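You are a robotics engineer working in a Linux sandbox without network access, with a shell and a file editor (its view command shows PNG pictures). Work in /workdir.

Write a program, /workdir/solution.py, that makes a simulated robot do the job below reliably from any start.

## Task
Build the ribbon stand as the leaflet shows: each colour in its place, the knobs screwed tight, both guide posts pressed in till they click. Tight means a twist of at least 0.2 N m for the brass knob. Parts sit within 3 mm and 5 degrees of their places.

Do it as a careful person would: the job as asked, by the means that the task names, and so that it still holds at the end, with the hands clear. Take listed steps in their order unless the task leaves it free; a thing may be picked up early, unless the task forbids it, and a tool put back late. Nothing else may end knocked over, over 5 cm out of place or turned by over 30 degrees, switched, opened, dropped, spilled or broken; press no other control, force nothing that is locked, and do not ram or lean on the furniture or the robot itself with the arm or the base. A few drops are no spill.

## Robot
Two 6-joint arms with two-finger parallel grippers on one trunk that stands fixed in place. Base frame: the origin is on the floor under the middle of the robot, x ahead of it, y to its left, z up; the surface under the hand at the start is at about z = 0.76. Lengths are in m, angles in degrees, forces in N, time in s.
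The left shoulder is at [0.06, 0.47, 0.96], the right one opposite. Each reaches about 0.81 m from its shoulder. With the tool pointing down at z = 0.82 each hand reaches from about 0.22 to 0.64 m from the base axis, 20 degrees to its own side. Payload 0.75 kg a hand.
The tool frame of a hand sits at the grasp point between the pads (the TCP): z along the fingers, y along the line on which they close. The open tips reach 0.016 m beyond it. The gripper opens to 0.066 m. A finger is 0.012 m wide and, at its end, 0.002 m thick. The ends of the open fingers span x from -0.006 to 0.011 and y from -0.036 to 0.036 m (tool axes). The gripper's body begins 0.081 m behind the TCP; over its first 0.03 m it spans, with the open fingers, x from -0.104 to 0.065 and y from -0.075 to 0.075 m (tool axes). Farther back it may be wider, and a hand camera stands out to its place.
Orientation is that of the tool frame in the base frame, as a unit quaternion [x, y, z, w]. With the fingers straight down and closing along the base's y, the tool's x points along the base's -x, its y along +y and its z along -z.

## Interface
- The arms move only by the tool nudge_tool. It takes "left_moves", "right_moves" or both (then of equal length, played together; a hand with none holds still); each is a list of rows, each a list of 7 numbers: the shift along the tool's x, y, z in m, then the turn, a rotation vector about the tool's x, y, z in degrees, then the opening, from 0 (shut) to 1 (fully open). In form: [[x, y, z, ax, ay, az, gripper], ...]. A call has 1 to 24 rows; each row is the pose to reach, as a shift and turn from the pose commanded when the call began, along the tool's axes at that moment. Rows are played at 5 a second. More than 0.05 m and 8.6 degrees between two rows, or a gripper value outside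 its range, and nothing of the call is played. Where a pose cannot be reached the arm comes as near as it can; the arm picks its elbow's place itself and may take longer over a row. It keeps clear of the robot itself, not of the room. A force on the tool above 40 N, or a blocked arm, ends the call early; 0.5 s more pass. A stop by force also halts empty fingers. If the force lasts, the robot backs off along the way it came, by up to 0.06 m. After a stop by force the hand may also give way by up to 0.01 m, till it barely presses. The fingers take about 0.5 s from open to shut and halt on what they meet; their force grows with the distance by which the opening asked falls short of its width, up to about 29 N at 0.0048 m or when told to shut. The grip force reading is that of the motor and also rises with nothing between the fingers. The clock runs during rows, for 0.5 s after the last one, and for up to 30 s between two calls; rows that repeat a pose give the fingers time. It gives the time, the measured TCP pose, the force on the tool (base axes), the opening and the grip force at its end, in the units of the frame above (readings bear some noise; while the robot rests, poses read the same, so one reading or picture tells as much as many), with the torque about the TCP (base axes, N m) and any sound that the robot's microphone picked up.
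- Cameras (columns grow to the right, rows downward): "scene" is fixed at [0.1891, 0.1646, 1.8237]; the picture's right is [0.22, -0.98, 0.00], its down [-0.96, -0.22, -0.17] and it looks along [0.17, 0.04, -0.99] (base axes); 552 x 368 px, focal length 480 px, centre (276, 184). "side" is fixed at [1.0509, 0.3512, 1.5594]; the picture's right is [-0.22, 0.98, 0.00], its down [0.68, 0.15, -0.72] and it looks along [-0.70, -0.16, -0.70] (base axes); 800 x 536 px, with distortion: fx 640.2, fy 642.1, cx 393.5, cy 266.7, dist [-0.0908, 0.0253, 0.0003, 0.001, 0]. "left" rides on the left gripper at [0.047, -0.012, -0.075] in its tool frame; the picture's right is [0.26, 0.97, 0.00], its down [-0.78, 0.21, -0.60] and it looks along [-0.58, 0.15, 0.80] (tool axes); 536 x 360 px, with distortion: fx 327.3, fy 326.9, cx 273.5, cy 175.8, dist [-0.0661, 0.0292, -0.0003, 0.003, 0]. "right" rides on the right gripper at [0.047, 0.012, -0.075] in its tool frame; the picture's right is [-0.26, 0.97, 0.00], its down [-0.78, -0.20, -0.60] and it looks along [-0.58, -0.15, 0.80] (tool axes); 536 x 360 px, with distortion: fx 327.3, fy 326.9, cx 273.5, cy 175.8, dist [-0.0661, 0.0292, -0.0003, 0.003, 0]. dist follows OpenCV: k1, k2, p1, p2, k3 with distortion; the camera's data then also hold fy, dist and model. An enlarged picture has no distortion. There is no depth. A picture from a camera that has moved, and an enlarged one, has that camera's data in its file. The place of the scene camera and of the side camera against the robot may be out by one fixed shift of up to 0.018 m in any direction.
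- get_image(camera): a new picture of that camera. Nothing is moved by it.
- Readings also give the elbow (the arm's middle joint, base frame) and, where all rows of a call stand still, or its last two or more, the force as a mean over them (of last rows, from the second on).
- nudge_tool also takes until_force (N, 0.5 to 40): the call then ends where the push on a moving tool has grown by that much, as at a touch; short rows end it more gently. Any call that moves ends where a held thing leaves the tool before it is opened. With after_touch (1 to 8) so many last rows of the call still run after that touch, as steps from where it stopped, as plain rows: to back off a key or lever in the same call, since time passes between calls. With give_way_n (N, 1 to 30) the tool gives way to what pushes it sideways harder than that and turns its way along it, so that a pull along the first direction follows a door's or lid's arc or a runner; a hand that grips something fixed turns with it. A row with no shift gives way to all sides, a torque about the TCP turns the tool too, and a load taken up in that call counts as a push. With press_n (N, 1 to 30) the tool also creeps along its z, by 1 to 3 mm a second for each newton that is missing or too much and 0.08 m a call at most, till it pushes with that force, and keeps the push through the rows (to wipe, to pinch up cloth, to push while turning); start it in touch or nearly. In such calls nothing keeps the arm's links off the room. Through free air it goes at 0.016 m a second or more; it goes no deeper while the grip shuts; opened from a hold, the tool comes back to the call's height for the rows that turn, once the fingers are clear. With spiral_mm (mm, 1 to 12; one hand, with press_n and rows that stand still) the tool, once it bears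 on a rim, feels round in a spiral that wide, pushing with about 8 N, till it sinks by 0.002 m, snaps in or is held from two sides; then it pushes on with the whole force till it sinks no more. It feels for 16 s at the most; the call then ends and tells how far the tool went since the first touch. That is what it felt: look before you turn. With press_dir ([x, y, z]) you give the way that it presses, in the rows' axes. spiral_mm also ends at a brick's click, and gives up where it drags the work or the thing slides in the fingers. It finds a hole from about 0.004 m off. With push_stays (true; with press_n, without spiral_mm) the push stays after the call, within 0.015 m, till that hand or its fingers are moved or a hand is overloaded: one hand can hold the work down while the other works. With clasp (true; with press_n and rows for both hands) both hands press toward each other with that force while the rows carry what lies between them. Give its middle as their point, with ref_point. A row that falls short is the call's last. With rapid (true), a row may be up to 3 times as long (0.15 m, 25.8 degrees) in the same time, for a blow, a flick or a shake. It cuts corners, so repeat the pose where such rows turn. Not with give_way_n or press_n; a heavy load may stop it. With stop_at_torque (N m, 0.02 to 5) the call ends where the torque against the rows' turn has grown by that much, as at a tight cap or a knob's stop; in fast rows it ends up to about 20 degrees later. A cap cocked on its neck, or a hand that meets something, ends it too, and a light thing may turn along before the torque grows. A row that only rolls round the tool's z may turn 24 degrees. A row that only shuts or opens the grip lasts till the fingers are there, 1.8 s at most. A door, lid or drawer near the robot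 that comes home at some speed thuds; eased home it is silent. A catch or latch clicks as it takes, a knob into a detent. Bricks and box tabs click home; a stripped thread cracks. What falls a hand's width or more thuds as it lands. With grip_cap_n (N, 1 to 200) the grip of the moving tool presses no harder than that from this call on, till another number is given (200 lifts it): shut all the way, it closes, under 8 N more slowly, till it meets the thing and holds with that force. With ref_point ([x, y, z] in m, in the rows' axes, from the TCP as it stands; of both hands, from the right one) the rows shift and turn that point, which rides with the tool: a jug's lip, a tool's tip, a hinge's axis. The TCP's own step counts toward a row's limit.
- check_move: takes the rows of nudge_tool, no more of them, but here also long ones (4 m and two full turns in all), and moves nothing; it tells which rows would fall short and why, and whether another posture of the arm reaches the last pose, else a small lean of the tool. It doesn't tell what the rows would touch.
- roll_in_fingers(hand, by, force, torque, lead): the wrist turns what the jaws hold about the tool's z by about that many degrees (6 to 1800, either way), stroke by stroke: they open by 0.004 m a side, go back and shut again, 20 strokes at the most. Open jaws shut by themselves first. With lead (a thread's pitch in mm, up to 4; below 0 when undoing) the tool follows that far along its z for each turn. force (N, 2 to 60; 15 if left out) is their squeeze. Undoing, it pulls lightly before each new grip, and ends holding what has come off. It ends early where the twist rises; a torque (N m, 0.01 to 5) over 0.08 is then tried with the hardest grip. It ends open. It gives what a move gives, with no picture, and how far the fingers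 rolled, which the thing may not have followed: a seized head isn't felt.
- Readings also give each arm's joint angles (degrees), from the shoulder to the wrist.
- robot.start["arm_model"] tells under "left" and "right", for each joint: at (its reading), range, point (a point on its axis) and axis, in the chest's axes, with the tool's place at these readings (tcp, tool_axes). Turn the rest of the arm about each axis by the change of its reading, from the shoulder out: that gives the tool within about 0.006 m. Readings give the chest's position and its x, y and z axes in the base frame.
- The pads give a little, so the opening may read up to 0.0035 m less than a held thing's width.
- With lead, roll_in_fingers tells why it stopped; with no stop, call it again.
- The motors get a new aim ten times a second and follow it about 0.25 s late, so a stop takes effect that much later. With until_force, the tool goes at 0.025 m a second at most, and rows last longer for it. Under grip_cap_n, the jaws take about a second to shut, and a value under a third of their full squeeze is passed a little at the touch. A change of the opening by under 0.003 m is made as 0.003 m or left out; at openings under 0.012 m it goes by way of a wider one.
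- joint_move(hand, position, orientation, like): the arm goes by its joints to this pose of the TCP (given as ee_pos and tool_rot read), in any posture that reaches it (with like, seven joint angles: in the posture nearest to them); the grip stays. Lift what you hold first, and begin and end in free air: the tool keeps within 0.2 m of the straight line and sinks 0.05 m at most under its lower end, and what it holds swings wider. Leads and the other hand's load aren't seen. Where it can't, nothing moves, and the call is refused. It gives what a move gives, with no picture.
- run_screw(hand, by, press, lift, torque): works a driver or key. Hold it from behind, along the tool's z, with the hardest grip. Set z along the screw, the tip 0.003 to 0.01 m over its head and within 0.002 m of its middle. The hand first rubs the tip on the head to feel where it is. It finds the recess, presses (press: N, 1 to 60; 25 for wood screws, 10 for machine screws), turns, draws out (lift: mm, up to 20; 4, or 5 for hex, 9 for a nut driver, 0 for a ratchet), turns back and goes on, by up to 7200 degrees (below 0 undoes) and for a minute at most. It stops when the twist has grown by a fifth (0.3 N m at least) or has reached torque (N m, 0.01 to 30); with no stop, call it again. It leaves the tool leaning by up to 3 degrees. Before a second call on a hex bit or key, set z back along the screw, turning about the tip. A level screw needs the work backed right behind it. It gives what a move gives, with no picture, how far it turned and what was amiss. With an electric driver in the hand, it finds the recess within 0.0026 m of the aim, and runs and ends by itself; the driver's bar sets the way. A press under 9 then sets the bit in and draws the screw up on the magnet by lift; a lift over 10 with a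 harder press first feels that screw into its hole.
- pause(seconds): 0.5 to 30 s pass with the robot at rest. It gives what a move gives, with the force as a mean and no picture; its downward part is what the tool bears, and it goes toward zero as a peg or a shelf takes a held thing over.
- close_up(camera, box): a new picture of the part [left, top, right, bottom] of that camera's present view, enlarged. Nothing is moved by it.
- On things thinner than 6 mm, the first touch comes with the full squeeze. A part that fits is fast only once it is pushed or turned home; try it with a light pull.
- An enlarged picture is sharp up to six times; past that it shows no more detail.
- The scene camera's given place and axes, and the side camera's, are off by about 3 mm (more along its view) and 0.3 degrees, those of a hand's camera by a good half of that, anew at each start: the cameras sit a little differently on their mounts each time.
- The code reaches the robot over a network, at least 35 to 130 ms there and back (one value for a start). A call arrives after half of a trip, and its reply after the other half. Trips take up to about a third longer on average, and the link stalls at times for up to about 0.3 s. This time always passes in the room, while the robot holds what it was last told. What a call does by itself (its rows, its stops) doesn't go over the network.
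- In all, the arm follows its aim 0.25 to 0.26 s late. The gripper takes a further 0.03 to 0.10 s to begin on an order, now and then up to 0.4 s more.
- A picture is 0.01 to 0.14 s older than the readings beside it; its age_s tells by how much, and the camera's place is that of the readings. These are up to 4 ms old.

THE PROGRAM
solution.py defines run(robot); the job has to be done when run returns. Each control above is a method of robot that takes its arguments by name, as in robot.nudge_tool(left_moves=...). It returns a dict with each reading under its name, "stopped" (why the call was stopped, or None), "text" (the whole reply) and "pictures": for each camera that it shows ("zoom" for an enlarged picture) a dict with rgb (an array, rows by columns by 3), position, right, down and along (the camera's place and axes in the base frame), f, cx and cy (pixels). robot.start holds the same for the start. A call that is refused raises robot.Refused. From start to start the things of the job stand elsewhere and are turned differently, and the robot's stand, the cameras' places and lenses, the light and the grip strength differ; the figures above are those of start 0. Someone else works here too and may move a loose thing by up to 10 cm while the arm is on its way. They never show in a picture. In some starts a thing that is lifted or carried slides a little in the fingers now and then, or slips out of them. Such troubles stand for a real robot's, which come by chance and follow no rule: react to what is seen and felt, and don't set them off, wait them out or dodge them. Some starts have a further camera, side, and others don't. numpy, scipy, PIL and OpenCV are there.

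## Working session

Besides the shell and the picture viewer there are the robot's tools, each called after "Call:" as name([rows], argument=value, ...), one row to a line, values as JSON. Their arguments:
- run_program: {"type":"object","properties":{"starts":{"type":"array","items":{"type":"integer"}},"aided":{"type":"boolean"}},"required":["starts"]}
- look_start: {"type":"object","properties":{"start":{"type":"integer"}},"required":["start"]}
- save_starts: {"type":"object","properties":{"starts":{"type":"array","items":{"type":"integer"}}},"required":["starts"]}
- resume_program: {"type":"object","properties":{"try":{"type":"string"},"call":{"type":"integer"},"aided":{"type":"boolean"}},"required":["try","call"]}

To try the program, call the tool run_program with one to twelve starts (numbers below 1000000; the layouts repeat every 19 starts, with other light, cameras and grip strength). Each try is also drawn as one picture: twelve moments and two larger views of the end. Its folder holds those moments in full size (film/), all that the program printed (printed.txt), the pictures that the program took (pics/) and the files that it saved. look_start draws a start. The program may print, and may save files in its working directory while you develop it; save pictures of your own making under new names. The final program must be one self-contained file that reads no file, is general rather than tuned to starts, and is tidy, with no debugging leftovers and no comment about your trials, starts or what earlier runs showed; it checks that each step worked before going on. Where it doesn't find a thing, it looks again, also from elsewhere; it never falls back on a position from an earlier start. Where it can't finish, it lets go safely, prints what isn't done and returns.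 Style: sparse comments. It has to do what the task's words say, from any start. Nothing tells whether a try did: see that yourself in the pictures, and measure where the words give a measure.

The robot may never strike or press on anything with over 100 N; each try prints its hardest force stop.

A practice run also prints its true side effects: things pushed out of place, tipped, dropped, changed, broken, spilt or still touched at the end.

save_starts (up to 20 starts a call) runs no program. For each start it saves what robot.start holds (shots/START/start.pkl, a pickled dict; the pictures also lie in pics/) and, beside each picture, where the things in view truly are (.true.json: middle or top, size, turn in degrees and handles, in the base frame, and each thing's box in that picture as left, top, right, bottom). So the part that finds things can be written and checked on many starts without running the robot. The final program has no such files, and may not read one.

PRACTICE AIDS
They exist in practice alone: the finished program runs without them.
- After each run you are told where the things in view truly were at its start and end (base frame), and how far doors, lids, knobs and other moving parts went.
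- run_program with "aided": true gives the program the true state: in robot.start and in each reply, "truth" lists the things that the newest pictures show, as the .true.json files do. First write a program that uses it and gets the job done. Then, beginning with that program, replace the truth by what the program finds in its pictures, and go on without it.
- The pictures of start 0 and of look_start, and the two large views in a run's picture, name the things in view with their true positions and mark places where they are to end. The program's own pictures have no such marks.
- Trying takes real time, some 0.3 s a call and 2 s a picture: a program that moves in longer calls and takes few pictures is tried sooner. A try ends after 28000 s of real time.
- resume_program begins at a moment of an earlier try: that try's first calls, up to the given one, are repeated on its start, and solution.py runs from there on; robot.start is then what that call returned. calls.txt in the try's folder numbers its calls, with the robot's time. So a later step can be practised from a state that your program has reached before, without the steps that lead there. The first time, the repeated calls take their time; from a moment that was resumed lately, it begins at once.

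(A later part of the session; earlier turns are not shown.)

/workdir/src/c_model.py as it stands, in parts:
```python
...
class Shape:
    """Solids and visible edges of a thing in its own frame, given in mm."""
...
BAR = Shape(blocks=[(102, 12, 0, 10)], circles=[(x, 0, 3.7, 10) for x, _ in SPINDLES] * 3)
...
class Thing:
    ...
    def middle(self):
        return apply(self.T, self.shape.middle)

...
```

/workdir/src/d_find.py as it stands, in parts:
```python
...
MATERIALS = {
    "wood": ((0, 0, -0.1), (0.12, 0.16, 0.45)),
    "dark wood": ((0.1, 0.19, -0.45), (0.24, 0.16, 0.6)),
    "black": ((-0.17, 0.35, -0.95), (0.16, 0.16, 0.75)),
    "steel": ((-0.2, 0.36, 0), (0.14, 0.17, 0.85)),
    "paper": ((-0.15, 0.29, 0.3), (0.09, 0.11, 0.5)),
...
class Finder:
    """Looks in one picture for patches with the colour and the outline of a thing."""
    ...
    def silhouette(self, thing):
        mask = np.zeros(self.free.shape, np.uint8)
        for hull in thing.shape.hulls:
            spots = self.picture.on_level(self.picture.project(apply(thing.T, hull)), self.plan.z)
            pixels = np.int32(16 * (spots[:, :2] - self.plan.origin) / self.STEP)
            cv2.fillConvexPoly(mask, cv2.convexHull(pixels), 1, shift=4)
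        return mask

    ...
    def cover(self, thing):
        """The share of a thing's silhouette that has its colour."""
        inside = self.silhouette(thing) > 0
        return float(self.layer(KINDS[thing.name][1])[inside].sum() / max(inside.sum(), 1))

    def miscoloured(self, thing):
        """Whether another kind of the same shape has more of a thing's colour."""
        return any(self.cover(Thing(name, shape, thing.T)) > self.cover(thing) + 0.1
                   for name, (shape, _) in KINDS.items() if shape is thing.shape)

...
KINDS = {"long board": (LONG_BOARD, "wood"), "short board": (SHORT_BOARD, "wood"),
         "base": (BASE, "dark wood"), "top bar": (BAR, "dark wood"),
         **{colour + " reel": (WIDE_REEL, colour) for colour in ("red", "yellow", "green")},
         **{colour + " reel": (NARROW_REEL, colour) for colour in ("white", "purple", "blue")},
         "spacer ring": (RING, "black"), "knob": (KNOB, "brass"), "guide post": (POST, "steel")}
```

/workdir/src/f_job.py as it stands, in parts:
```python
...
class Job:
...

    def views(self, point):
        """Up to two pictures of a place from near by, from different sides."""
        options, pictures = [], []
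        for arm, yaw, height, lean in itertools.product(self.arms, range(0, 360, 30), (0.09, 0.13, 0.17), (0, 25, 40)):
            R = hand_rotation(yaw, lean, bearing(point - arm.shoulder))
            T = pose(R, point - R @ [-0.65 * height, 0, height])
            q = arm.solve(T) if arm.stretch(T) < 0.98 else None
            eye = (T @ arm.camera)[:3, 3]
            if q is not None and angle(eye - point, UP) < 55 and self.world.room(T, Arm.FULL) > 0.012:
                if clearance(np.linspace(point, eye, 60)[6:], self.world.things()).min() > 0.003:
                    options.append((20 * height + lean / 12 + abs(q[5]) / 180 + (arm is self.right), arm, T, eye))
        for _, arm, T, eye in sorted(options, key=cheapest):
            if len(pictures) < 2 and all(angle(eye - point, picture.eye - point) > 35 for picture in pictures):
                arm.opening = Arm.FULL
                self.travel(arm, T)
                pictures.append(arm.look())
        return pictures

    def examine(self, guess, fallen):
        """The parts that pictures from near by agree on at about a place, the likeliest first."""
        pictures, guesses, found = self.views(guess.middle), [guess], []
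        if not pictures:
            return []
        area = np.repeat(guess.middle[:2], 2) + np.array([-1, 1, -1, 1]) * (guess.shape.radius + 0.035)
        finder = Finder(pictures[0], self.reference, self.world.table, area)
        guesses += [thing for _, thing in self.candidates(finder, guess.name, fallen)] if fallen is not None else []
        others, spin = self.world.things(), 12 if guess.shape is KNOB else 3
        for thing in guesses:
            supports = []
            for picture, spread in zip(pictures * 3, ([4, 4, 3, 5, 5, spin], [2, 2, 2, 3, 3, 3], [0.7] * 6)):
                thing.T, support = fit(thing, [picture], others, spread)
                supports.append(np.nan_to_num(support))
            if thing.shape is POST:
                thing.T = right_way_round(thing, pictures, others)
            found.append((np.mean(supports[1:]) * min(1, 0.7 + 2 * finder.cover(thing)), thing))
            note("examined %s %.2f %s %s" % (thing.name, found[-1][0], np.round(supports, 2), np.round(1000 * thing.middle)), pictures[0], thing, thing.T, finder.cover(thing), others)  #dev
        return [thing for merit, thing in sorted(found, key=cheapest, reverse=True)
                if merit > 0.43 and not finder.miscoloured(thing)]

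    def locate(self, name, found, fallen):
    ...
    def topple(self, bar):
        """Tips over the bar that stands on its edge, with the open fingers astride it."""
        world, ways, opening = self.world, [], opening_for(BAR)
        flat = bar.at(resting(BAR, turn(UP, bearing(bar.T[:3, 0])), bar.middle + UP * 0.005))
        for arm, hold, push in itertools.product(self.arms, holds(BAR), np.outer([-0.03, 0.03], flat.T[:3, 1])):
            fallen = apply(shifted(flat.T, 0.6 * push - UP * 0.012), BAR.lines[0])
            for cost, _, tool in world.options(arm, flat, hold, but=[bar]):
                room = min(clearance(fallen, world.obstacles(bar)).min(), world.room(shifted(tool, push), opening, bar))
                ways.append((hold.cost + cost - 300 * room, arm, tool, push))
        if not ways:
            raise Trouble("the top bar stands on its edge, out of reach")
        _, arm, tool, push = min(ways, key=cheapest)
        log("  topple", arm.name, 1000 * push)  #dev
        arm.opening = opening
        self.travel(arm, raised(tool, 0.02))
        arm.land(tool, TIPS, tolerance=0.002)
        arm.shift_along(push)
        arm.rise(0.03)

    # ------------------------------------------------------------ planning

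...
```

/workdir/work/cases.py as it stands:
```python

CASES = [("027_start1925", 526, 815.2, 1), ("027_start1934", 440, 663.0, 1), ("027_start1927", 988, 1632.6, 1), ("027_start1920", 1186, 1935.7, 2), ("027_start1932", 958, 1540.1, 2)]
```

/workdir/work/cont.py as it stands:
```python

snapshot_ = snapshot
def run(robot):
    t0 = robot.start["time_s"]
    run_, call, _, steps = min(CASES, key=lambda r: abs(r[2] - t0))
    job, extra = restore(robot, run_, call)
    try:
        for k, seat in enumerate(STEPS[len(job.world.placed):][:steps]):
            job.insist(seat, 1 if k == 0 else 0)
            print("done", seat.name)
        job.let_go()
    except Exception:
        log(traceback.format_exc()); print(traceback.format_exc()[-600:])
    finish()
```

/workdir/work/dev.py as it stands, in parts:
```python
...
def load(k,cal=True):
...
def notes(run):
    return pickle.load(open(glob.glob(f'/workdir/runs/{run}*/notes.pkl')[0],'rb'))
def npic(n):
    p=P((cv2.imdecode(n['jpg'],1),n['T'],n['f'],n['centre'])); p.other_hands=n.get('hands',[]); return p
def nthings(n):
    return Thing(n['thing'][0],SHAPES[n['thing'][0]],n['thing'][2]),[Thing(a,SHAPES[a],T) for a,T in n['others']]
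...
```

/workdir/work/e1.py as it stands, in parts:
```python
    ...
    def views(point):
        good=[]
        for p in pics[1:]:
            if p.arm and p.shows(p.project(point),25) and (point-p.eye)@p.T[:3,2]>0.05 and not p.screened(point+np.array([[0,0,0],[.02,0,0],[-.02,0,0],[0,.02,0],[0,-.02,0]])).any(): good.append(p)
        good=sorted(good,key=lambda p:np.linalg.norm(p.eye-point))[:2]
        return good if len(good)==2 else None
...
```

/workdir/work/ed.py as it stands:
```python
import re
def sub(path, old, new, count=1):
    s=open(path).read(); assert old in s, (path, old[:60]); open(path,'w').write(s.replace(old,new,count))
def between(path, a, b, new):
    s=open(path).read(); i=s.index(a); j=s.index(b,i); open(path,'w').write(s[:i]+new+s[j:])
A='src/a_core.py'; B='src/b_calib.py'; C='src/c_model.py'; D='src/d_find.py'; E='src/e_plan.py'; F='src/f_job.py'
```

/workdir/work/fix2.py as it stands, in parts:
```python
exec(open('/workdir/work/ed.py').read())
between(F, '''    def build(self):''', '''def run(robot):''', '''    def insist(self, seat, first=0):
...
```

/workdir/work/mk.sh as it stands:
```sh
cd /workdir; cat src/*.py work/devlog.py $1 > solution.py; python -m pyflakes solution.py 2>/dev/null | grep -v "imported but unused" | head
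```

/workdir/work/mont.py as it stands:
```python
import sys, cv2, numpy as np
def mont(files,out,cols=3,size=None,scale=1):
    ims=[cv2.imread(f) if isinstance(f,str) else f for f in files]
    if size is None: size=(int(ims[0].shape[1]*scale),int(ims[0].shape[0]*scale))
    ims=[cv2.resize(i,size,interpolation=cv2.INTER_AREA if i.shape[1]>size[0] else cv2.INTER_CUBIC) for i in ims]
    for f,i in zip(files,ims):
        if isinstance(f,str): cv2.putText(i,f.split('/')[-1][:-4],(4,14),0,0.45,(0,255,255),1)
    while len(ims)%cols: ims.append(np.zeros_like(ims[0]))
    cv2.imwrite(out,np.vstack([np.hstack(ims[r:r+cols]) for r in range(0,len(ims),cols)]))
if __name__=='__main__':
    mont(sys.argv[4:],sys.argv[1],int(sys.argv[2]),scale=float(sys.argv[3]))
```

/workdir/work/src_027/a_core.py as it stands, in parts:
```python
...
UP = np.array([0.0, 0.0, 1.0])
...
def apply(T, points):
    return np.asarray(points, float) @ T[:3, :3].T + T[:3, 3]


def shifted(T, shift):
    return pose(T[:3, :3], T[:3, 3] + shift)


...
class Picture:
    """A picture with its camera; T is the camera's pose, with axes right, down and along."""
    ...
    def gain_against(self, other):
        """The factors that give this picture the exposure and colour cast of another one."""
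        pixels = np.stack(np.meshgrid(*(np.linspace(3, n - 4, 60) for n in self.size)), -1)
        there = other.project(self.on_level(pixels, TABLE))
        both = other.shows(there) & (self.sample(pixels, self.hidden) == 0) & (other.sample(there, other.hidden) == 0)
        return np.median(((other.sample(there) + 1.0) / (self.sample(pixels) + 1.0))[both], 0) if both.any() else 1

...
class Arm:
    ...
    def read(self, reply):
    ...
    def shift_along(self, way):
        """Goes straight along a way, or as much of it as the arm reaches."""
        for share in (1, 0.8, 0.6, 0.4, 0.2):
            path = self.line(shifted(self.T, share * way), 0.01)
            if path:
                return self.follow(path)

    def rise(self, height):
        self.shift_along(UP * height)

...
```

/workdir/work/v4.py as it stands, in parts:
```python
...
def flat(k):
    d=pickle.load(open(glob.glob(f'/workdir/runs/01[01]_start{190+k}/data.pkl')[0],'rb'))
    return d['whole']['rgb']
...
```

```bash
cd /workdir; cut -c1-220 runs/033_start1925/log.txt | head -90
```

```text
  #0 survey
  #1 fit base 0.84 [-0.  -0.  -0.4] [-0.1 -0.1 -0. ] 
STEP top bar True
  SNAP 541 step 818.2 cpu 3
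  #2 fit base 0.73 [-0.1 -0.1  0.7] [-0.1  0.2 -0.1] 
  #3 examined top bar 0.24 [0.33 0.31 0.25] [477. 204. 840.] 0.08 [0. 0. 0.] [0. 0. 0.] 
  found knob [('0.61', [459.0, -178.0, 767.0], '1.00')]
  #4 examined knob 0.68 [0.73 0.69 0.68] [ 457. -179.  768.] 0.66 [0. 0. 0.] [0. 0. 0.] 
  #5 examined knob 0.67 [0.73 0.66 0.68] [ 458. -179.  768.] 0.66 [0. 0. 0.] [0. 0. 0.] 
  found top bar [('0.61', [486.0, 526.0, 771.0], '0.07'), ('0.44', [486.0, 479.0, 771.0], '-0.07'), ('0.13', [472.0, 531.0, 763.0], '0.99')]
  found top bar [('0.19', [487.0, 505.0, 768.0], '-0.01'), ('0.18', [489.0, 573.0, 768.0], '-0.01'), ('0.17', [611.0, 586.0, 771.0], '1.00'), ('0.10', [488.0, 537.0, 766.0], '1.00')]
  #6 examined top bar 0.56 [0.89 0.89 0.52] [485. 527. 772.] 0.04 [0. 0. 0.] [0. 0. 0.] 
  #7 examined top bar 0.55 [0.87 0.89 0.49] [485. 506. 771.] 0.04 [0. 0. 0.] [0. 0. 0.] 
  #8 examined top bar 0.46 [0.86 0.69 0.48] [487. 573. 770.] 0.05 [0. 0. 0.] [0. 0. 0.] 
  #9 examined top bar 0.16 [0.31 0.   0.32] [614. 587. 776.] 0.39 [0. 0. 0.] [0. 0. 0.] 
  topple left [29.99 -0.65 -0.  ]
    settled 1 [-0.62 -0.63] above 4.4 askew 0.40
    sunk 2 above -1.5 beyond 0.06 [-0.4 -1.   2.7]
  #10 survey
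  #11 fit base 0.85 [ 0.1  0.1 -0.8] [-0.1 -0.1  0.1] 
  found knob [('0.60', [458.0, -178.0, 767.0], '1.00')]
  #12 examined knob 0.67 [0.73 0.63 0.72] [ 457. -179.  768.] 0.65 [0. 0. 0.] [0. 0. 0.] 
  #13 examined knob 0.67 [0.74 0.63 0.72] [ 457. -179.  768.] 0.65 [0. 0. 0.] [0. 0. 0.] 
  found top bar [('0.35', [507.0, 533.0, 762.0], '0.12'), ('0.27', [589.0, 614.0, 776.0], '0.04'), ('0.18', [505.0, 587.0, 763.0], '1.00')]
  #14 examined top bar 0.45 [0.59 0.64 0.58] [480. 527. 766.] 0.02 [0. 0. 0.] [0. 0. 0.] 
  #15 examined top bar 0.65 [0.65 0.67 0.63] [509. 533. 761.] 0.28 [0. 0. 0.] [0. 0. 0.] 
  #16 examined top bar 0.41 [0.45 0.37 0.45] [589. 612. 777.] 0.40 [0. 0. 0.] [0. 0. 0.] 
  #17 examined top bar 0.31 [0.37 0.28 0.33] [506. 585. 763.] 0.23 [0. 0. 0.] [0. 0. 0.] 
  topple left [29.99 -0.94 -0.  ]
    settled 0 [-0.64  0.5 ] above 4.1 askew -0.37
    sunk 2 above 2.9 beyond 0.66 [-1.  -0.9 11.6]
  #18 survey
  #19 fit base 0.86 [-0.  -0.  -0.3] [-0.  -0.1 -0. ] 
  found knob [('0.58', [459.0, -178.0, 767.0], '1.00')]
  #20 examined knob 0.68 [0.73 0.65 0.71] [ 457. -179.  769.] 0.64 [0. 0. 0.] [0. 0. 0.] 
  #21 examined knob 0.68 [0.73 0.65 0.71] [ 457. -179.  769.] 0.64 [0. 0. 0.] [0. 0. 0.] 
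  found top bar [('0.27', [591.0, 612.0, 776.0], '-0.01'), ('0.22', [614.0, 566.0, 777.0], '-0.01')]
  #22 examined top bar 0.62 [0.64 0.68 0.57] [513. 533. 760.] 0.19 [0. 0. 0.] [0. 0. 0.] 
  #23 examined top bar 0.41 [0.46 0.37 0.46] [591. 612. 776.] 0.35 [0. 0. 0.] [0. 0. 0.] 
  #24 examined top bar 0.37 [0.41 0.38 0.37] [614. 566. 777.] 0.35 [0. 0. 0.] [0. 0. 0.] 
  topple left [29.99 -0.88 -0.  ]
    settled 1 [ 1.61 -0.02] above 3.8 askew -0.01
    sunk 2 above -2.5 beyond -0.04 [-5.5 -1.3  2.5]
  #25 survey
  #26 fit base 0.86 [-0.  -0.  -0.1] [-0. -0. -0.] 
  found knob [('0.61', [458.0, -178.0, 767.0], '1.00')]
  #27 examined knob 0.69 [0.75 0.66 0.72] [ 457. -179.  768.] 0.65 [0. 0. 0.] [0. 0. 0.] 
  #28 examined knob 0.68 [0.75 0.63 0.72] [ 457. -179.  768.] 0.65 [0. 0. 0.] [0. 0. 0.] 
  found top bar [('0.33', [537.0, 520.0, 761.0], '0.15'), ('0.32', [543.0, 584.0, 762.0], '0.16'), ('0.21', [537.0, 567.0, 764.0], '1.00')]
  #29 examined top bar 0.35 [0.49 0.73 0.21] [514. 533. 760.] 0.02 [0. 0. 0.] [0. 0. 0.] 
  #30 examined top bar 0.52 [0.58 0.67 0.36] [539. 520. 760.] 0.29 [0. 0. 0.] [0. 0. 0.] 
  #31 examined top bar 0.43 [0.57 0.51 0.35] [545. 583. 761.] 0.30 [0. 0. 0.] [0. 0. 0.] 
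  #32 examined top bar 0.36 [0.42 0.31 0.42] [536. 567. 765.] 0.25 [0. 0. 0.] [0. 0. 0.] 
  topple left [29.84 -3.13 -0.  ]
    settled 0 [-0.3  -1.42] above 3.5 askew -0.35
    sunk 2 above 3.4 beyond 0.76 [-1.6 -0.5 10.6]
  #33 survey
  #34 fit base 0.86 [-0.  -0.  -0.1] [-0. -0. -0.] 
  found knob [('0.58', [458.0, -178.0, 767.0], '1.00')]
  #35 examined knob 0.66 [0.71 0.66 0.65] [ 457. -179.  768.] 0.65 [0. 0. 0.] [0. 0. 0.] 
  #36 examined knob 0.65 [0.72 0.64 0.66] [ 457. -178.  768.] 0.65 [0. 0. 0.] [0. 0. 0.] 
  found top bar [('0.13', [538.0, 558.0, 764.0], '1.00'), ('0.13', [532.0, 499.0, 764.0], '1.00'), ('0.04', [466.0, 527.0, 769.0], '-0.08'), ('0.03', [481.0, 478.0, 775.0], '-0.05')]
  #37 examined top bar 0.62 [0.65 0.69 0.55] [539. 520. 760.] 0.16 [0. 0. 0.] [0. 0. 0.] 
  #38 examined top bar 0.28 [0.36 0.36 0.22] [538. 558. 765.] 0.13 [0. 0. 0.] [0. 0. 0.] 
  #39 examined top bar 0.32 [0.36 0.44 0.21] [532. 499. 765.] 0.13 [0. 0. 0.] [0. 0. 0.] 
  topple left [29.82 -3.26 -0.  ]
    settled 1 [-0.03  1.39] above 4.5 askew 0.47
    sunk 2 above 3.9 beyond 0.85 [-4.8  0.2 11.1]
  #40 survey
  #41 fit base 0.86 [-0. -0. -0.] [-0. -0. -0.] 
  found knob [('0.59', [459.0, -178.0, 767.0], '1.00')]
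  #42 examined knob 0.68 [0.73 0.65 0.7 ] [ 457. -178.  769.] 0.65 [0. 0. 0.] [0. 0. 0.] 
  #43 examined knob 0.67 [0.73 0.65 0.69] [ 458. -178.  768.] 0.65 [0. 0. 0.] [0. 0. 0.] 
  found top bar [('0.17', [521.0, 502.0, 770.0], '0.07'), ('0.14', [542.0, 567.0, 764.0], '1.00'), ('0.14', [536.0, 507.0, 764.0], '1.00'), ('0.04', [466.0, 502.0, 771.0], '-0.04')]
  #44 examined top bar 0.60 [0.65 0.7  0.5 ] [543. 519. 759.] 0.18 [0. 0. 0.] [0. 0. 0.] 
  #45 examined top bar 0.25 [0.6  0.34 0.26] [519. 500. 770.] 0.07 [0. 0. 0.] [0. 0. 0.] 
  #46 examined top bar 0.29 [0.37 0.36 0.21] [542. 566. 764.] 0.16 [0. 0. 0.] [0. 0. 0.] 
  #47 examined top bar 0.33 [0.36 0.44 0.21] [535. 506. 764.] 0.15 [0. 0. 0.] [0. 0. 0.] 
  topple left [29.85 -3.03 -0.  ]
    settled 0 [ 1.01 -0.27] above 2.5 askew 0.02
    sunk 1 above -0.0 beyond -0.01 [ 0.  -0.4  3.3]
  #48 survey
  #49 fit base 0.86 [-0.  0.  0.] [-0. -0.  0.] 
  found knob [('0.59', [458.0, -179.0, 767.0], '1.00')]
  #50 examined knob 0.67 [0.74 0.66 0.68] [ 457. -179.  768.] 0.63 [0. 0. 0.] [0. 0. 0.] 
  #51 examined knob 0.67 [0.73 0.65 0.69] [ 457. -179.  768.] 0.63 [0. 0. 0.] [0. 0. 0.] 
  found top bar [('0.27', [565.0, 520.0, 773.0], '-0.20'), ('0.25', [574.0, 570.0, 768.0], '-0.19')]
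  #52 examined top bar 0.45 [0.49 0.75 0.48] [546. 519. 758.] 0.01 [0. 0. 0.] [0. 0. 0.] 
  #53 examined top bar 0.55 [0.62 0.6  0.49] [558. 521. 773.] 0.26 [0. 0. 0.] [0. 0. 0.] 
  #54 examined top bar 0.41 [0.55 0.25 0.57] [574. 570. 768.] 0.30 [0. 0. 0.] [0. 0. 0.] 
```

```bash
cd /workdir && cat work/show.py work/show3.py; sed -n 90,140p runs/033_start1925/log.txt | cut -c1-200; python work/show.py 033 6 15 17 22 37 38
```

```text
exec(open('/workdir/work/dev.py').read())
N=notes(sys.argv[1]); ims=[]
for i in sys.argv[2:]:
    n=N[int(i)]; p=npic(n)
    if n['thing']:
        t,o=nthings(n)
        im=draw(p,[t],o,scale=536/p.size[0]) if p.size[0]<1000 else draw(p,[t],o,scale=360,crop=0.15)
    else: im=cv2.resize(gam(p.rgb),(536,360),interpolation=cv2.INTER_AREA)
    pad=np.zeros((360,536,3),np.uint8); pad[:im.shape[0],:im.shape[1]]=im[:360,:536]; im=pad
    cv2.putText(im,f"{i} {n['what']}",(4,14),0,0.5,(0,255,255),1); ims.append(im)
c=3 if len(ims)>4 else 2 if len(ims)>1 else 1
while len(ims)%c: ims.append(ims[0]*0)
cv2.imwrite('/workdir/work/a.png',np.vstack([np.hstack(ims[i:i+c]) for i in range(0,len(ims),c)]))
exec(open('/workdir/work/dev.py').read())
N=notes(sys.argv[1]); ims=[]
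for i in sys.argv[3:]:
    n=N[int(i)]; p=npic(n); t,o=nthings(n)
    a=draw(p,[t],o,scale=400,crop=float(sys.argv[2]))
    far=Thing('x',t.shape,t.T); 
    c=p.project(t.middle); h=int(float(sys.argv[2])*p.f/np.linalg.norm(p.eye-t.middle)); oo=np.round(c-h).astype(int)
    b=cv2.resize(cv2.warpAffine(gam(p.rgb),np.float32([[1,0,-oo[0]],[0,1,-oo[1]]]),(2*h,2*h)),(400,400),interpolation=cv2.INTER_CUBIC)
    a=cv2.resize(a,(400,400)); cv2.putText(a,f"{i} {n['what']}",(4,14),0,0.5,(0,255,255),1); ims.append(np.vstack([a,b]))
cv2.imwrite('/workdir/work/a.png',np.hstack(ims))
  #54 examined top bar 0.41 [0.55 0.25 0.57] [574. 570. 768.] 0.30 [0. 0. 0.] [0. 0. 0.] 
TROUBLE there is no way to take the top bar
  #55 survey
  #56 fit base 0.86 [-0.  0.  0.] [-0. -0. -0.] 
STEP top bar True
  SNAP 814 step 1266.2 cpu 57
  #57 fit base 0.72 [-0.  -0.4  0.9] [ 0.2  0.2 -0. ] 
  #58 examined top bar 0.23 [0.31 0.28 0.25] [491. 209. 839.] 0.08 [0. 0. 0.] [0. 0. 0.] 
  found knob [('0.61', [458.0, -178.0, 767.0], '1.00')]
  #59 examined knob 0.71 [0.77 0.71 0.72] [ 457. -179.  768.] 0.65 [0. 0. 0.] [0. 0. 0.] 
  #60 examined knob 0.71 [0.77 0.7  0.73] [ 457. -178.  768.] 0.65 [0. 0. 0.] [0. 0. 0.] 
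  found top bar [('0.18', [551.0, 500.0, 769.0], '0.11'), ('0.18', [556.0, 564.0, 771.0], '0.10'), ('0.17', [563.0, 512.0, 765.0], '1.00'), ('0.15', [569.0, 556.0, 764.0], '1.00')]
  #61 examined top bar 0.33 [0.62 0.33 0.33] [562. 520. 773.] 0.18 [0. 0. 0.] [0. 0. 0.] 
  #62 examined top bar 0.23 [0.63 0.39 0.15] [546. 500. 769.] 0.07 [0. 0. 0.] [0. 0. 0.] 
  #63 examined top bar 0.18 [0.62 0.31 0.13] [553. 565. 773.] 0.05 [0. 0. 0.] [0. 0. 0.] 
  #64 examined top bar 0.62 [0.58 0.68 0.56] [564. 520. 766.] 0.16 [0. 0. 0.] [0. 0. 0.] 
  plan 0 0.0
  #65 fit top bar 0.68 [ 1.4  0.3 -0.2] [-0.4 -0.8  0. ] 
  #66 fit top bar 0.72 [ 0.3  0.2 -0.3] [ 0.1 -0.   0.1] 
    settled 1 [-1.34 -0.41] above 0.1 askew -0.11
    settled 3 [ 0.07 -0.18] above 6.0 askew 0.39
    sunk 2 above -1.4 beyond 0.25 [-5.6 -0.3  4.8]
  gripped 0.0233 33.0 [ 0.35 -0.38  1.11]
  #67 held top bar 0.77 [ 0.6 -0.5  0.4] [-0.2 -0.1 -0.4] G [ 3.2 -0.5 15.8] [ 0.    0.01 -1.  ] w 23.3
  SNAP 861 fetched 1355.4 cpu 63
  #68 held top bar 0.76 [ 0.2 -0.   0.2] [-0.  -0.2 -0.2] G [ 3.5 -0.5 15.9] [ 0.01  0.01 -1.  ] w 23.3
  #69 fit base nan [-0.3 -0.   0. ] [-0.  0. -0.] 
    settled 3 [-0.33  0.07] above 7.0 askew 0.05
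    sunk 1 above -0.6 beyond -0.13 [-11.3   6.7  -1. ]
  entered -6.6 [-1.14 -0.48 10.13]
    lowered [ 0.77 -0.31  0.69]
    sunk 1 above 0.5 beyond -0.11 [-11.7   7.3   2.2]
  #70 fit base 0.74 [-0.   0.2  0.3] [ 0.  -0.  -0.1] 
  #71 fit top bar 0.80 [ 0.3 -0.1  1.5] [0.4 0.8 0. ] 
  seat [0.18 0.32 1.51] 0.9
CPU 63.801727926
```

View /workdir/work/a.png

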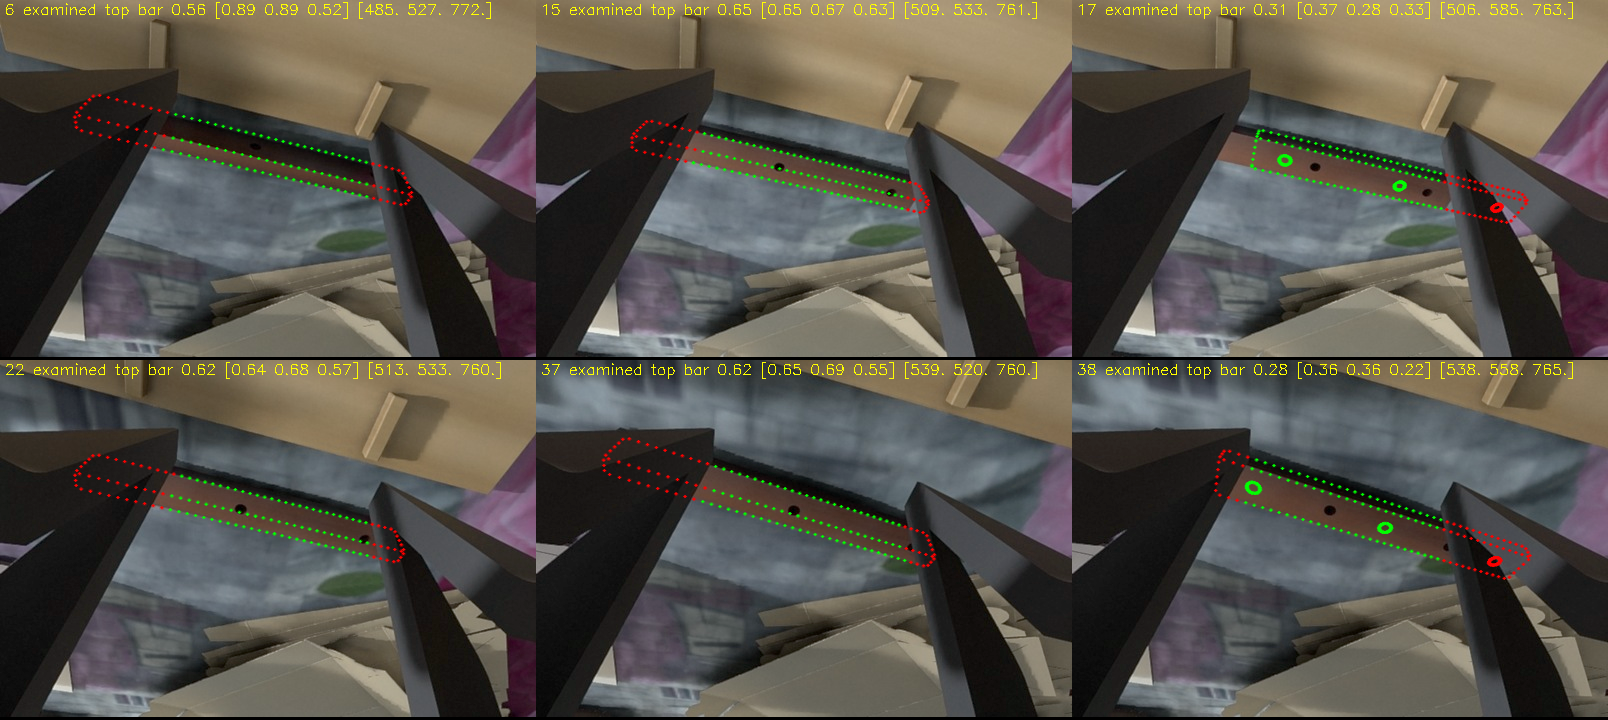

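```bash
cd /workdir && cat > work/c1.py <<'EOF'
exec(open('/workdir/work/dev.py').read())
def refpic(run):
    ref = pickle.load(open(glob.glob("/workdir/runs/%s*/ref.pkl" % run)[0], "rb"))
    r = Picture.__new__(Picture); r.__dict__.update(ref["d"]); r.rgb = cv2.imdecode(ref["jpg"], 1); return r
N=notes('033'); ref=refpic('027_start1925')
t,o=nthings(N[65])
for i in (55,64,65):
    p=npic(N[i]); f=Finder(p,ref,0.759)
    top=Thing('top bar',Shape(blocks=[(95,8,9,10)]),t.T)
    ins=(f.silhouette(top)>0)&f.free
    print(i,np.percentile(f.colour[ins],[20,50,80],axis=0).T, f.cover(t), p.gain_against(ref))
for run in sorted(glob.glob('/workdir/runs/027_*')):
    b=os.path.basename(run); N=notes(b); ref=refpic(b)
    n=[n for n in N if n['what']=='fit top bar']
    if not n: continue
    t,o=nthings(n[0]); out=[]
    for p in (ref,npic(n[0])):
        f=Finder(p,ref,0.76); top=Thing('top bar',Shape(blocks=[(95,8,9,10)]),t.T)
        ins=(f.silhouette(top)>0)&f.free
        out+= [np.median(f.colour[ins],axis=0), round(f.cover(t),2)]
    print(b,*out)
EOF
OMP_NUM_THREADS=1 python work/c1.py
```

```text
55 [[ 0.19  0.22  0.25]
 [ 0.05  0.1   0.13]
 [-0.88 -0.74 -0.64]] 0.5467619179992801 [1.02 1.03 1.02]
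64 [[ 0.24  0.27  0.3 ]
 [ 0.04  0.07  0.11]
 [-1.03 -0.86 -0.76]] 0.1672235129944073 [1.54 1.46 1.4 ]
65 [[ 0.24  0.27  0.31]
 [ 0.01  0.06  0.11]
 [-0.99 -0.88 -0.76]] 0.19367513515045126 [1.36 1.31 1.25]
027_start1919 [ 0.2   0.12 -0.73] 0.58 [nan nan nan] 0.0
027_start1920 [ 0.21  0.1  -0.7 ] 0.57 [ 0.16  0.15 -0.62] 0.52
027_start1923 [ 0.06  0.22 -0.46] 0.88 [ 0.15  0.17 -0.65] 0.51
027_start1925 [ 0.19  0.13 -0.74] 0.7 [ 0.2   0.14 -0.79] 0.3
027_start1927 [ 0.22  0.12 -0.78] 0.49 [ 0.24  0.1  -0.75] 0.03
027_start1928 [ 0.22  0.11 -0.73] 0.5 [ 0.19  0.13 -0.81] 0.09
027_start1930 [ 0.23  0.1  -0.8 ] 0.4 [ 0.24  0.08 -1.06] 0.08
027_start1931 [ 0.19  0.15 -0.74] 0.64 [ 0.26  0.11 -0.97] 0.18
027_start1932 [ 0.21  0.12 -0.74] 0.56 [ 0.19  0.14 -0.71] 0.69
027_start1933 [ 0.18  0.16 -0.72] 0.78 [ 0.27  0.08 -1.13] 0.05
027_start1934 [ 0.14  0.18 -0.62] 0.86 [ 0.24  0.11 -0.75] 0.17
027_start1940 [ 0.19  0.12 -0.74] 0.59 [ 0.19  0.1  -0.71] 0.12
numpy/_core/fromnumeric.py:3860: RuntimeWarning: Mean of empty slice.
  return _methods._mean(a, axis=axis, dtype=dtype,
numpy/_core/_methods.py:136: RuntimeWarning: invalid value encountered in divide
  ret = um.true_divide(
```

```bash
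cd /workdir && cat > work/c2.py <<'EOF'
exec(open('/workdir/work/dev.py').read())
import warnings; warnings.simplefilter('ignore')
def refpic(run):
    ref = pickle.load(open(glob.glob("/workdir/runs/%s*/ref.pkl" % run)[0], "rb"))
    r = Picture.__new__(Picture); r.__dict__.update(ref["d"]); r.rgb = cv2.imdecode(ref["jpg"], 1); return r
import collections
allc=collections.defaultdict(list)
for run in sorted(glob.glob('/workdir/runs/02[57]_*')):
    b=os.path.basename(run)
    try: N=notes(b); ref=refpic(b)
    except Exception: continue
    seen=collections.Counter()
    for k,n in enumerate(N):
        if not n['what'].startswith('fit ') : continue
        name=n['thing'][0]
        seen[name]+=1
        if seen[name]>1: continue
        t,o=nthings(n)
        area=np.repeat(t.middle[:2],2)+np.array([-1,1,-1,1])*0.16
        for kind,p in (('over',ref),('hand',npic(n))):
            f=Finder(p,ref,0.76,area)
            if kind=='hand':
                p.arm=None
            ins=(cv2.erode(f.silhouette(t),np.ones((3,3)))>0)&f.free
            if ins.sum()>20: allc[name,kind].append(np.r_[np.median(f.colour[ins],axis=0),f.cover(t)])
for key in sorted(allc):
    a=np.array(allc[key]); print("%-12s %s"%key,len(a),'lo',a.min(0),'med',np.median(a,0),'hi',a.max(0), MATERIALS[KINDS[key[0]][1]])
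EOF
OMP_NUM_THREADS=1 python work/c2.py
```

```text
base         hand 16 lo [ 0.04  0.08 -0.59  0.19] med [ 0.2   0.13 -0.53  0.47] hi [ 0.24  0.25 -0.23  0.87] ((0.1, 0.19, -0.45), (0.24, 0.16, 0.6))
base         over 16 lo [ 0.06  0.14 -0.59  0.6 ] med [ 0.14  0.17 -0.47  0.83] hi [ 0.19  0.23 -0.34  0.91] ((0.1, 0.19, -0.45), (0.24, 0.16, 0.6))
blue reel    hand 9 lo [-0.65  0.7  -0.41  0.09] med [-0.63  0.89 -0.24  0.38] hi [-0.37  0.92  0.06  0.67] ((-0.55, 0.88, -0.2), (0.28, 0.28, 0.6))
blue reel    over 14 lo [-0.6   0.81 -0.3   0.56] med [-0.56  0.86 -0.23  0.64] hi [-0.47  0.89 -0.01  0.66] ((-0.55, 0.88, -0.2), (0.28, 0.28, 0.6))
green reel   hand 12 lo [-1.11 -0.25 -0.58  0.04] med [-1.03 -0.18 -0.28  0.26] hi [-0.9  -0.13 -0.14  0.68] ((-0.9, -0.12, -0.35), (0.4, 0.25, 0.6))
green reel   over 16 lo [-1.04 -0.19 -0.54  0.55] med [-0.93 -0.14 -0.27  0.68] hi [-0.82 -0.1  -0.2   0.72] ((-0.9, -0.12, -0.35), (0.4, 0.25, 0.6))
guide post   hand 13 lo [-0.22  0.2  -1.19  0.08] med [-0.14  0.26 -0.27  0.18] hi [ 0.76  0.91 -0.18  0.37] ((-0.2, 0.36, 0), (0.14, 0.17, 0.85))
guide post   over 14 lo [-0.17  0.14 -1.38  0.14] med [-0.14  0.27 -0.2   0.36] hi [ 0.96  1.17 -0.02  0.49] ((-0.2, 0.36, 0), (0.14, 0.17, 0.85))
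knob         hand 11 lo [ 0.   -0.85 -0.42  0.1 ] med [ 0.04 -0.63 -0.13  0.67] hi [ 0.06 -0.46  0.28  0.81] ((0.1, -0.7, -0.1), (0.25, 0.38, 0.8))
knob         over 14 lo [ 0.04 -0.75 -0.49  0.46] med [ 0.06 -0.71 -0.17  0.76] hi [ 0.11 -0.61 -0.1   0.8 ] ((0.1, -0.7, -0.1), (0.25, 0.38, 0.8))
purple reel  hand 15 lo [ 0.13  0.81 -1.88  0.01] med [ 0.21  0.99 -0.78  0.57] hi [ 0.81  1.46 -0.46  0.66] ((0.18, 0.95, -0.55), (0.18, 0.28, 0.6))
purple reel  over 15 lo [ 0.11  0.81 -0.7   0.43] med [ 0.2   0.98 -0.59  0.66] hi [ 0.22  1.01 -0.33  0.7 ] ((0.18, 0.95, -0.55), (0.18, 0.28, 0.6))
red reel     hand 14 lo [ 0.36  0.32 -1.39  0.01] med [ 0.94  0.37 -1.02  0.3 ] hi [ 1.09  0.64 -0.67  0.58] ((0.9, 0.36, -0.95), (0.35, 0.2, 0.6))
red reel     over 16 lo [ 0.78  0.33 -1.32  0.41] med [ 0.88  0.35 -0.97  0.62] hi [ 1.1   0.42 -0.81  0.68] ((0.9, 0.36, -0.95), (0.35, 0.2, 0.6))
spacer ring  hand 16 lo [-0.22  0.31 -1.42  0.48] med [-0.18  0.34 -1.1   0.64] hi [-0.16  0.37 -0.67  0.78] ((-0.17, 0.35, -0.95), (0.16, 0.16, 0.75))
spacer ring  over 16 lo [-0.19  0.31 -1.07  0.59] med [-0.17  0.32 -0.9   0.64] hi [-0.15  0.36 -0.55  0.82] ((-0.17, 0.35, -0.95), (0.16, 0.16, 0.75))
top bar      hand 15 lo [ 0.16  0.06 -1.1   0.03] med [ 0.23  0.1  -0.85  0.18] hi [ 0.26  0.15 -0.69  0.69] ((0.1, 0.19, -0.45), (0.24, 0.16, 0.6))
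top bar      over 16 lo [ 0.06  0.08 -0.88  0.33] med [ 0.19  0.12 -0.74  0.58] hi [ 0.23  0.22 -0.46  0.88] ((0.1, 0.19, -0.45), (0.24, 0.16, 0.6))
white reel   hand 15 lo [-0.46  0.28 -0.23  0.12] med [-0.17  0.31  0.55  0.76] hi [-0.13  0.82  0.61  0.87] ((-0.18, 0.33, 0.6), (0.12, 0.14, 0.35))
white reel   over 15 lo [-0.57  0.27 -0.21  0.12] med [-0.18  0.31  0.58  0.77] hi [-0.15  0.88  0.65  0.81] ((-0.18, 0.33, 0.6), (0.12, 0.14, 0.35))
yellow reel  hand 14 lo [ 0.02 -1.11 -0.44  0.02] med [ 0.04 -0.83  0.09  0.37] hi [ 0.08 -0.55  0.2   0.65] ((0.05, -0.75, 0.05), (0.2, 0.35, 0.55))
yellow reel  over 15 lo [ 0.01 -0.92 -0.02  0.6 ] med [ 0.03 -0.74  0.13  0.66] hi [ 0.04 -0.6   0.3   0.7 ] ((0.05, -0.75, 0.05), (0.2, 0.35, 0.55))
```

```bash
cd /workdir && cat > work/fix3.py <<'EOF'
exec(open('/workdir/work/ed.py').read())
sub(D, '"dark wood": ((0.1, 0.19, -0.45), (0.24, 0.16, 0.6))', '"dark wood": ((0.17, 0.14, -0.65), (0.19, 0.15, 0.65))')
sub(F, '''    def views(self, point):
        """Up to two pictures of a place from near by, from different sides."""
        options, pictures = [], []
        for arm, yaw, height, lean in itertools.product(self.arms, range(0, 360, 30), (0.09, 0.13, 0.17), (0, 25, 40)):
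''', '''    def views(self, thing):
        """Up to two pictures of a thing's place from near by, from different sides."""
        point, options, pictures = thing.middle, [], []
        heights = np.array([0.09, 0.13, 0.17]) + 0.06 * (thing.shape is BAR)
        for arm, yaw, height, lean in itertools.product(self.arms, range(0, 360, 30), heights, (0, 25, 40)):
''')
sub(F, "self.views(guess.middle)", "self.views(guess)")
sub(F, '''                if merit > 0.43 and not finder.miscoloured(thing)]''', '''                if merit > 0.43 and not finder.miscoloured(thing)
                and apply(thing.T, thing.shape.points)[:, 2].min() > self.world.table - 0.007]''')
sub(F, '''        arm.shift_along(push)
        arm.rise(0.03)
''', '''        arm.shift_along(push)
        arm.rise(0.03)
        bar.T = shifted(flat.T, 0.7 * push - UP * 0.017)
''')
EOF
python work/fix3.py; cat work/e1.py; sh work/mk.sh "work/cases.py work/cont.py"
```

```text
exec(open('/workdir/work/dev.py').read())
cv2.setNumThreads(1)
LINES=[]
def log(*a): pass
def note(what,picture,thing,T,cover,others,arm=None):
    if what.startswith('examined'):
        d=min(np.linalg.norm(np.array(t['centre'])-thing.middle) for t in truth if thing.name.split()[-1] in t['name'])
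        print('   ',what,'cover %.2f'%cover,'TRUE' if d<0.008 else 'false %.0f'%(1000*d))
for k in map(int,sys.argv[1:]):
    t0=time.time()
    arms,O,pics,truth,z=load(k)
    j=Job.__new__(Job); j.left,j.right=arms['left'],arms['right']; j.world=w=World(z); j.base_seen_from=None; j.held={j.left:None,j.right:None}; j.arms=(j.left,j.right); j.holds={}; j.failed=[]; j.as_found=[]; j.last_seen=[]
    j.park=lambda a:None; j.reference=pics[0]
    def views(point):
        good=[]
        for p in pics[1:]:
            if p.arm and p.shows(p.project(point),25) and (point-p.eye)@p.T[:3,2]>0.05 and not p.screened(point+np.array([[0,0,0],[.02,0,0],[-.02,0,0],[0,.02,0],[0,-.02,0]])).any(): good.append(p)
        good=sorted(good,key=lambda p:np.linalg.norm(p.eye-point))[:2]
        return good if len(good)==2 else None
    j.views=views
    j.survey(pics[0]); j.take_stock('spacer ring')
    bad=[(t.name,round(1000*d)) for t in w.loose for d in [min(np.linalg.norm(np.array(u['centre'])-t.middle) for u in truth if t.name.split()[-1] in u['name'])] if d>0.008]
    print(k,len(w.loose),'bad',bad,round(time.time()-t0),'s',flush=True)
    pickle.dump([(t.name,t.T) for t in w.things() if t.name!='platform'],open(f'/workdir/work/world{k}.pkl','wb'))
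```

Call:
resume_program(try="027_start1925", call=526)

```text
start 1925: the program ran to its end; ended at 1020 s after 124 calls; force stops 0; side effects: none; picture: runs/034_start1925/film.png
truly, at the start (base frame, m): ribbon stand base middle [0.474, 0.204, 0.808], turned -86.0 degrees; spacer ring middle [0.342, 0.696, 0.765], turned -18.0 degrees; wide red reel middle [0.308, 0.562, 0.782], turned -102.0 degrees; narrow white reel middle [0.297, -0.113, 0.776], turned 80.0 degrees; spacer ring middle [0.37, 0.488, 0.773], turned -41.0 degrees; wide yellow reel middle [0.293, 0.399, 0.782], turned -169.0 degrees; narrow purple reel middle [0.408, 0.005, 0.776], turned 175.0 degrees; spacer ring middle [0.446, 0.375, 0.77], turned 59.0 degrees; wide green reel middle [0.45, 0.719, 0.774], turned 1.0 degrees; narrow blue reel middle [0.52, -0.013, 0.775], turned -134.0 degrees; top bar middle [0.444, 0.525, 0.781], turned -90.0 degrees; brass knob middle [0.408, -0.138, 0.778], turned 87.0 degrees; brass knob middle [0.463, -0.179, 0.77], turned -60.0 degrees; brass knob middle [0.349, -0.021, 0.778], turned 83.0 degrees; guide post middle [0.398, -0.062, 0.776], turned 71.0 degrees; guide post middle [0.424, -0.093, 0.776], turned 80.0 degrees
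truly, at the end (base frame, m): ribbon stand base middle [0.473, 0.203, 0.808], turned -84.0 degrees; wide red reel middle [0.482, 0.287, 0.807], turned -162.0 degrees; narrow white reel middle [0.483, 0.286, 0.83], turned 51.0 degrees; wide yellow reel middle [0.49, 0.206, 0.807], turned 145.0 degrees; narrow purple reel middle [0.491, 0.205, 0.83], turned 145.0 degrees; wide green reel middle [0.499, 0.124, 0.807], turned -165.0 degrees; narrow blue reel middle [0.499, 0.124, 0.83], turned -81.0 degrees; top bar middle [0.49, 0.206, 0.845], turned 96.0 degrees; brass knob middle [0.408, -0.138, 0.778], turned 87.0 degrees; brass knob middle [0.463, -0.179, 0.77], turned -60.0 degrees; brass knob middle [0.349, -0.021, 0.778], turned 83.0 degrees; guide post middle [0.398, -0.062, 0.776], turned 70.0 degrees; guide post middle [0.424, -0.093, 0.776], turned 80.0 degrees
truly, parts that move: near lid corner tab turns from 90 (shut) to 0 (open) degrees: 0 at the start, 0 to 0 on the way, 0 at the end; near front hook tab turns from 90 (shut) to 0 (open) degrees: 36 at the start, 36 to 36 on the way, 36 at the end; tuck flap turns from 90 (shut) to 0 (open) degrees: 0 at the start, 0 to 0 on the way, 0 at the end; near lid corner tab turns from 90 (shut) to 0 (open) degrees: 0 at the start, 0 to 0 on the way, 0 at the end; near lid corner tab turns from 90 (shut) to 0 (open) degrees: 0 at the start, 0 to 0 on the way, 0 at the end
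done top bar
```

Call:
resume_program(try="027_start1934", call=440)

```text
start 1934: the program ran to its end; ended at 3541 s after 1348 calls; force stops 0; side effects: none; picture: runs/035_start1934/film.png
truly, at the start (base frame, m): ribbon stand base middle [0.453, 0.306, 0.808], turned -154.0 degrees; spacer ring middle [0.446, 0.742, 0.772], turned 32.0 degrees; wide red reel middle [0.436, 0.671, 0.782], turned -95.0 degrees; narrow white reel middle [0.572, 0.104, 0.775], turned 124.0 degrees; spacer ring middle [0.423, 0.82, 0.765], turned -115.0 degrees; wide yellow reel middle [0.375, 0.506, 0.782], turned -90.0 degrees; narrow purple reel middle [0.363, 0.137, 0.775], turned -22.0 degrees; spacer ring middle [0.451, 0.478, 0.773], turned -44.0 degrees; wide green reel middle [0.349, 0.678, 0.782], turned -159.0 degrees; narrow blue reel middle [0.467, 0.089, 0.776], turned 44.0 degrees; top bar middle [0.505, 0.596, 0.781], turned -90.0 degrees; brass knob middle [0.346, 0.0, 0.778], turned 120.0 degrees; brass knob middle [0.414, 0.003, 0.778], turned 121.0 degrees; brass knob middle [0.331, -0.078, 0.77], turned -110.0 degrees; guide post middle [0.396, -0.09, 0.768], turned 74.0 degrees; guide post middle [0.532, -0.04, 0.776], turned -156.0 degrees
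truly, at the end (base frame, m): ribbon stand base middle [0.452, 0.307, 0.808], turned -154.0 degrees; spacer ring middle [0.459, 0.29, 0.787], turned -27.0 degrees; wide red reel middle [0.533, 0.326, 0.807], turned -95.0 degrees; narrow white reel middle [0.572, 0.104, 0.775], turned 124.0 degrees; spacer ring middle [0.385, 0.255, 0.787], turned -174.0 degrees; wide yellow reel middle [0.459, 0.291, 0.807], turned -120.0 degrees; narrow purple reel middle [0.46, 0.291, 0.83], turned 2.0 degrees; spacer ring middle [0.534, 0.326, 0.787], turned 51.0 degrees; wide green reel middle [0.385, 0.256, 0.807], turned 141.0 degrees; narrow blue reel middle [0.533, 0.327, 0.83], turned 149.0 degrees; top bar middle [0.505, 0.596, 0.781], turned -90.0 degrees; brass knob middle [0.346, 0.0, 0.778], turned 120.0 degrees; brass knob middle [0.414, 0.003, 0.778], turned 121.0 degrees; brass knob middle [0.331, -0.078, 0.77], turned -110.0 degrees; guide post middle [0.396, -0.09, 0.768], turned 74.0 degrees; guide post middle [0.532, -0.04, 0.776], turned -156.0 degrees
Trying again, as no blue reel is found
Trying again, as no blue reel is found
Trying again, as no blue reel is found
Trying again, as no blue reel is found
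Trying again, as no blue reel is found
Trying again, as no blue reel is found
Trying again, as no blue reel is found
Trying again, as no blue reel is found
Trying again, as no blue reel is found
Traceback (most recent call last):
  File "solution.py", line 2129, in run
    job.insist(seat, 1 if k == 0 else 0)
    ~~~~~~~~~~^^^^^^^^^^^^^^^^^^^^^^^^^^
  File "solution.py", line 2009, in insist
    raise Trouble("the %s could not be fitted" % seat.name)
<run_path>.Trouble: the blue reel could not be fitted
```

Call:
resume_program(try="027_start1927", call=988)

```text
start 1927: the program ran to its end; ended at 1794 s after 113 calls; force stops 0; side effects: none; picture: runs/036_start1927/film.png
truly, at the start (base frame, m): ribbon stand base middle [0.412, 0.252, 0.808], turned 170.0 degrees; spacer ring middle [0.406, 0.608, 0.773], turned -150.0 degrees; wide red reel middle [0.432, 0.757, 0.774], turned -133.0 degrees; narrow white reel middle [0.497, 0.074, 0.776], turned -147.0 degrees; spacer ring middle [0.36, 0.552, 0.773], turned -32.0 degrees; wide yellow reel middle [0.32, 0.445, 0.782], turned 153.0 degrees; narrow purple reel middle [0.29, 0.075, 0.776], turned -101.0 degrees; spacer ring middle [0.401, 0.447, 0.773], turned -147.0 degrees; wide green reel middle [0.329, 0.683, 0.782], turned 66.0 degrees; narrow blue reel middle [0.377, -0.023, 0.776], turned -105.0 degrees; top bar middle [0.465, 0.546, 0.781], turned -96.0 degrees; brass knob middle [0.286, -0.129, 0.77], turned 85.0 degrees; brass knob middle [0.363, -0.087, 0.778], turned 20.0 degrees; brass knob middle [0.446, -0.003, 0.778], turned 108.0 degrees; guide post middle [0.258, -0.031, 0.773], turned -158.0 degrees; guide post middle [0.316, -0.047, 0.776], turned 49.0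 degrees
truly, at the end (base frame, m): ribbon stand base middle [0.409, 0.253, 0.808], turned 171.0 degrees; spacer ring middle [0.326, 0.249, 0.787], turned 120.0 degrees; wide red reel middle [0.487, 0.222, 0.807], turned -178.0 degrees; narrow white reel middle [0.487, 0.222, 0.83], turned -132.0 degrees; spacer ring middle [0.487, 0.222, 0.787], turned -124.0 degrees; wide yellow reel middle [0.405, 0.235, 0.807], turned -176.0 degrees; narrow purple reel middle [0.406, 0.235, 0.83], turned 2.0 degrees; spacer ring middle [0.406, 0.235, 0.787], turned 153.0 degrees; wide green reel middle [0.325, 0.249, 0.807], turned 53.0 degrees; narrow blue reel middle [0.326, 0.249, 0.83], turned 60.0 degrees; top bar middle [0.405, 0.235, 0.845], turned 170.0 degrees; brass knob middle [0.325, 0.249, 0.86], turned 22.0 degrees; brass knob middle [0.406, 0.235, 0.86], turned -128.0 degrees; brass knob middle [0.487, 0.222, 0.86], turned 178.0 degrees; guide post middle [0.455, 0.287, 0.81], turned -20.0 degrees; guide post middle [0.375, 0.299, 0.8], turned 151.0 degrees
done guide post
```

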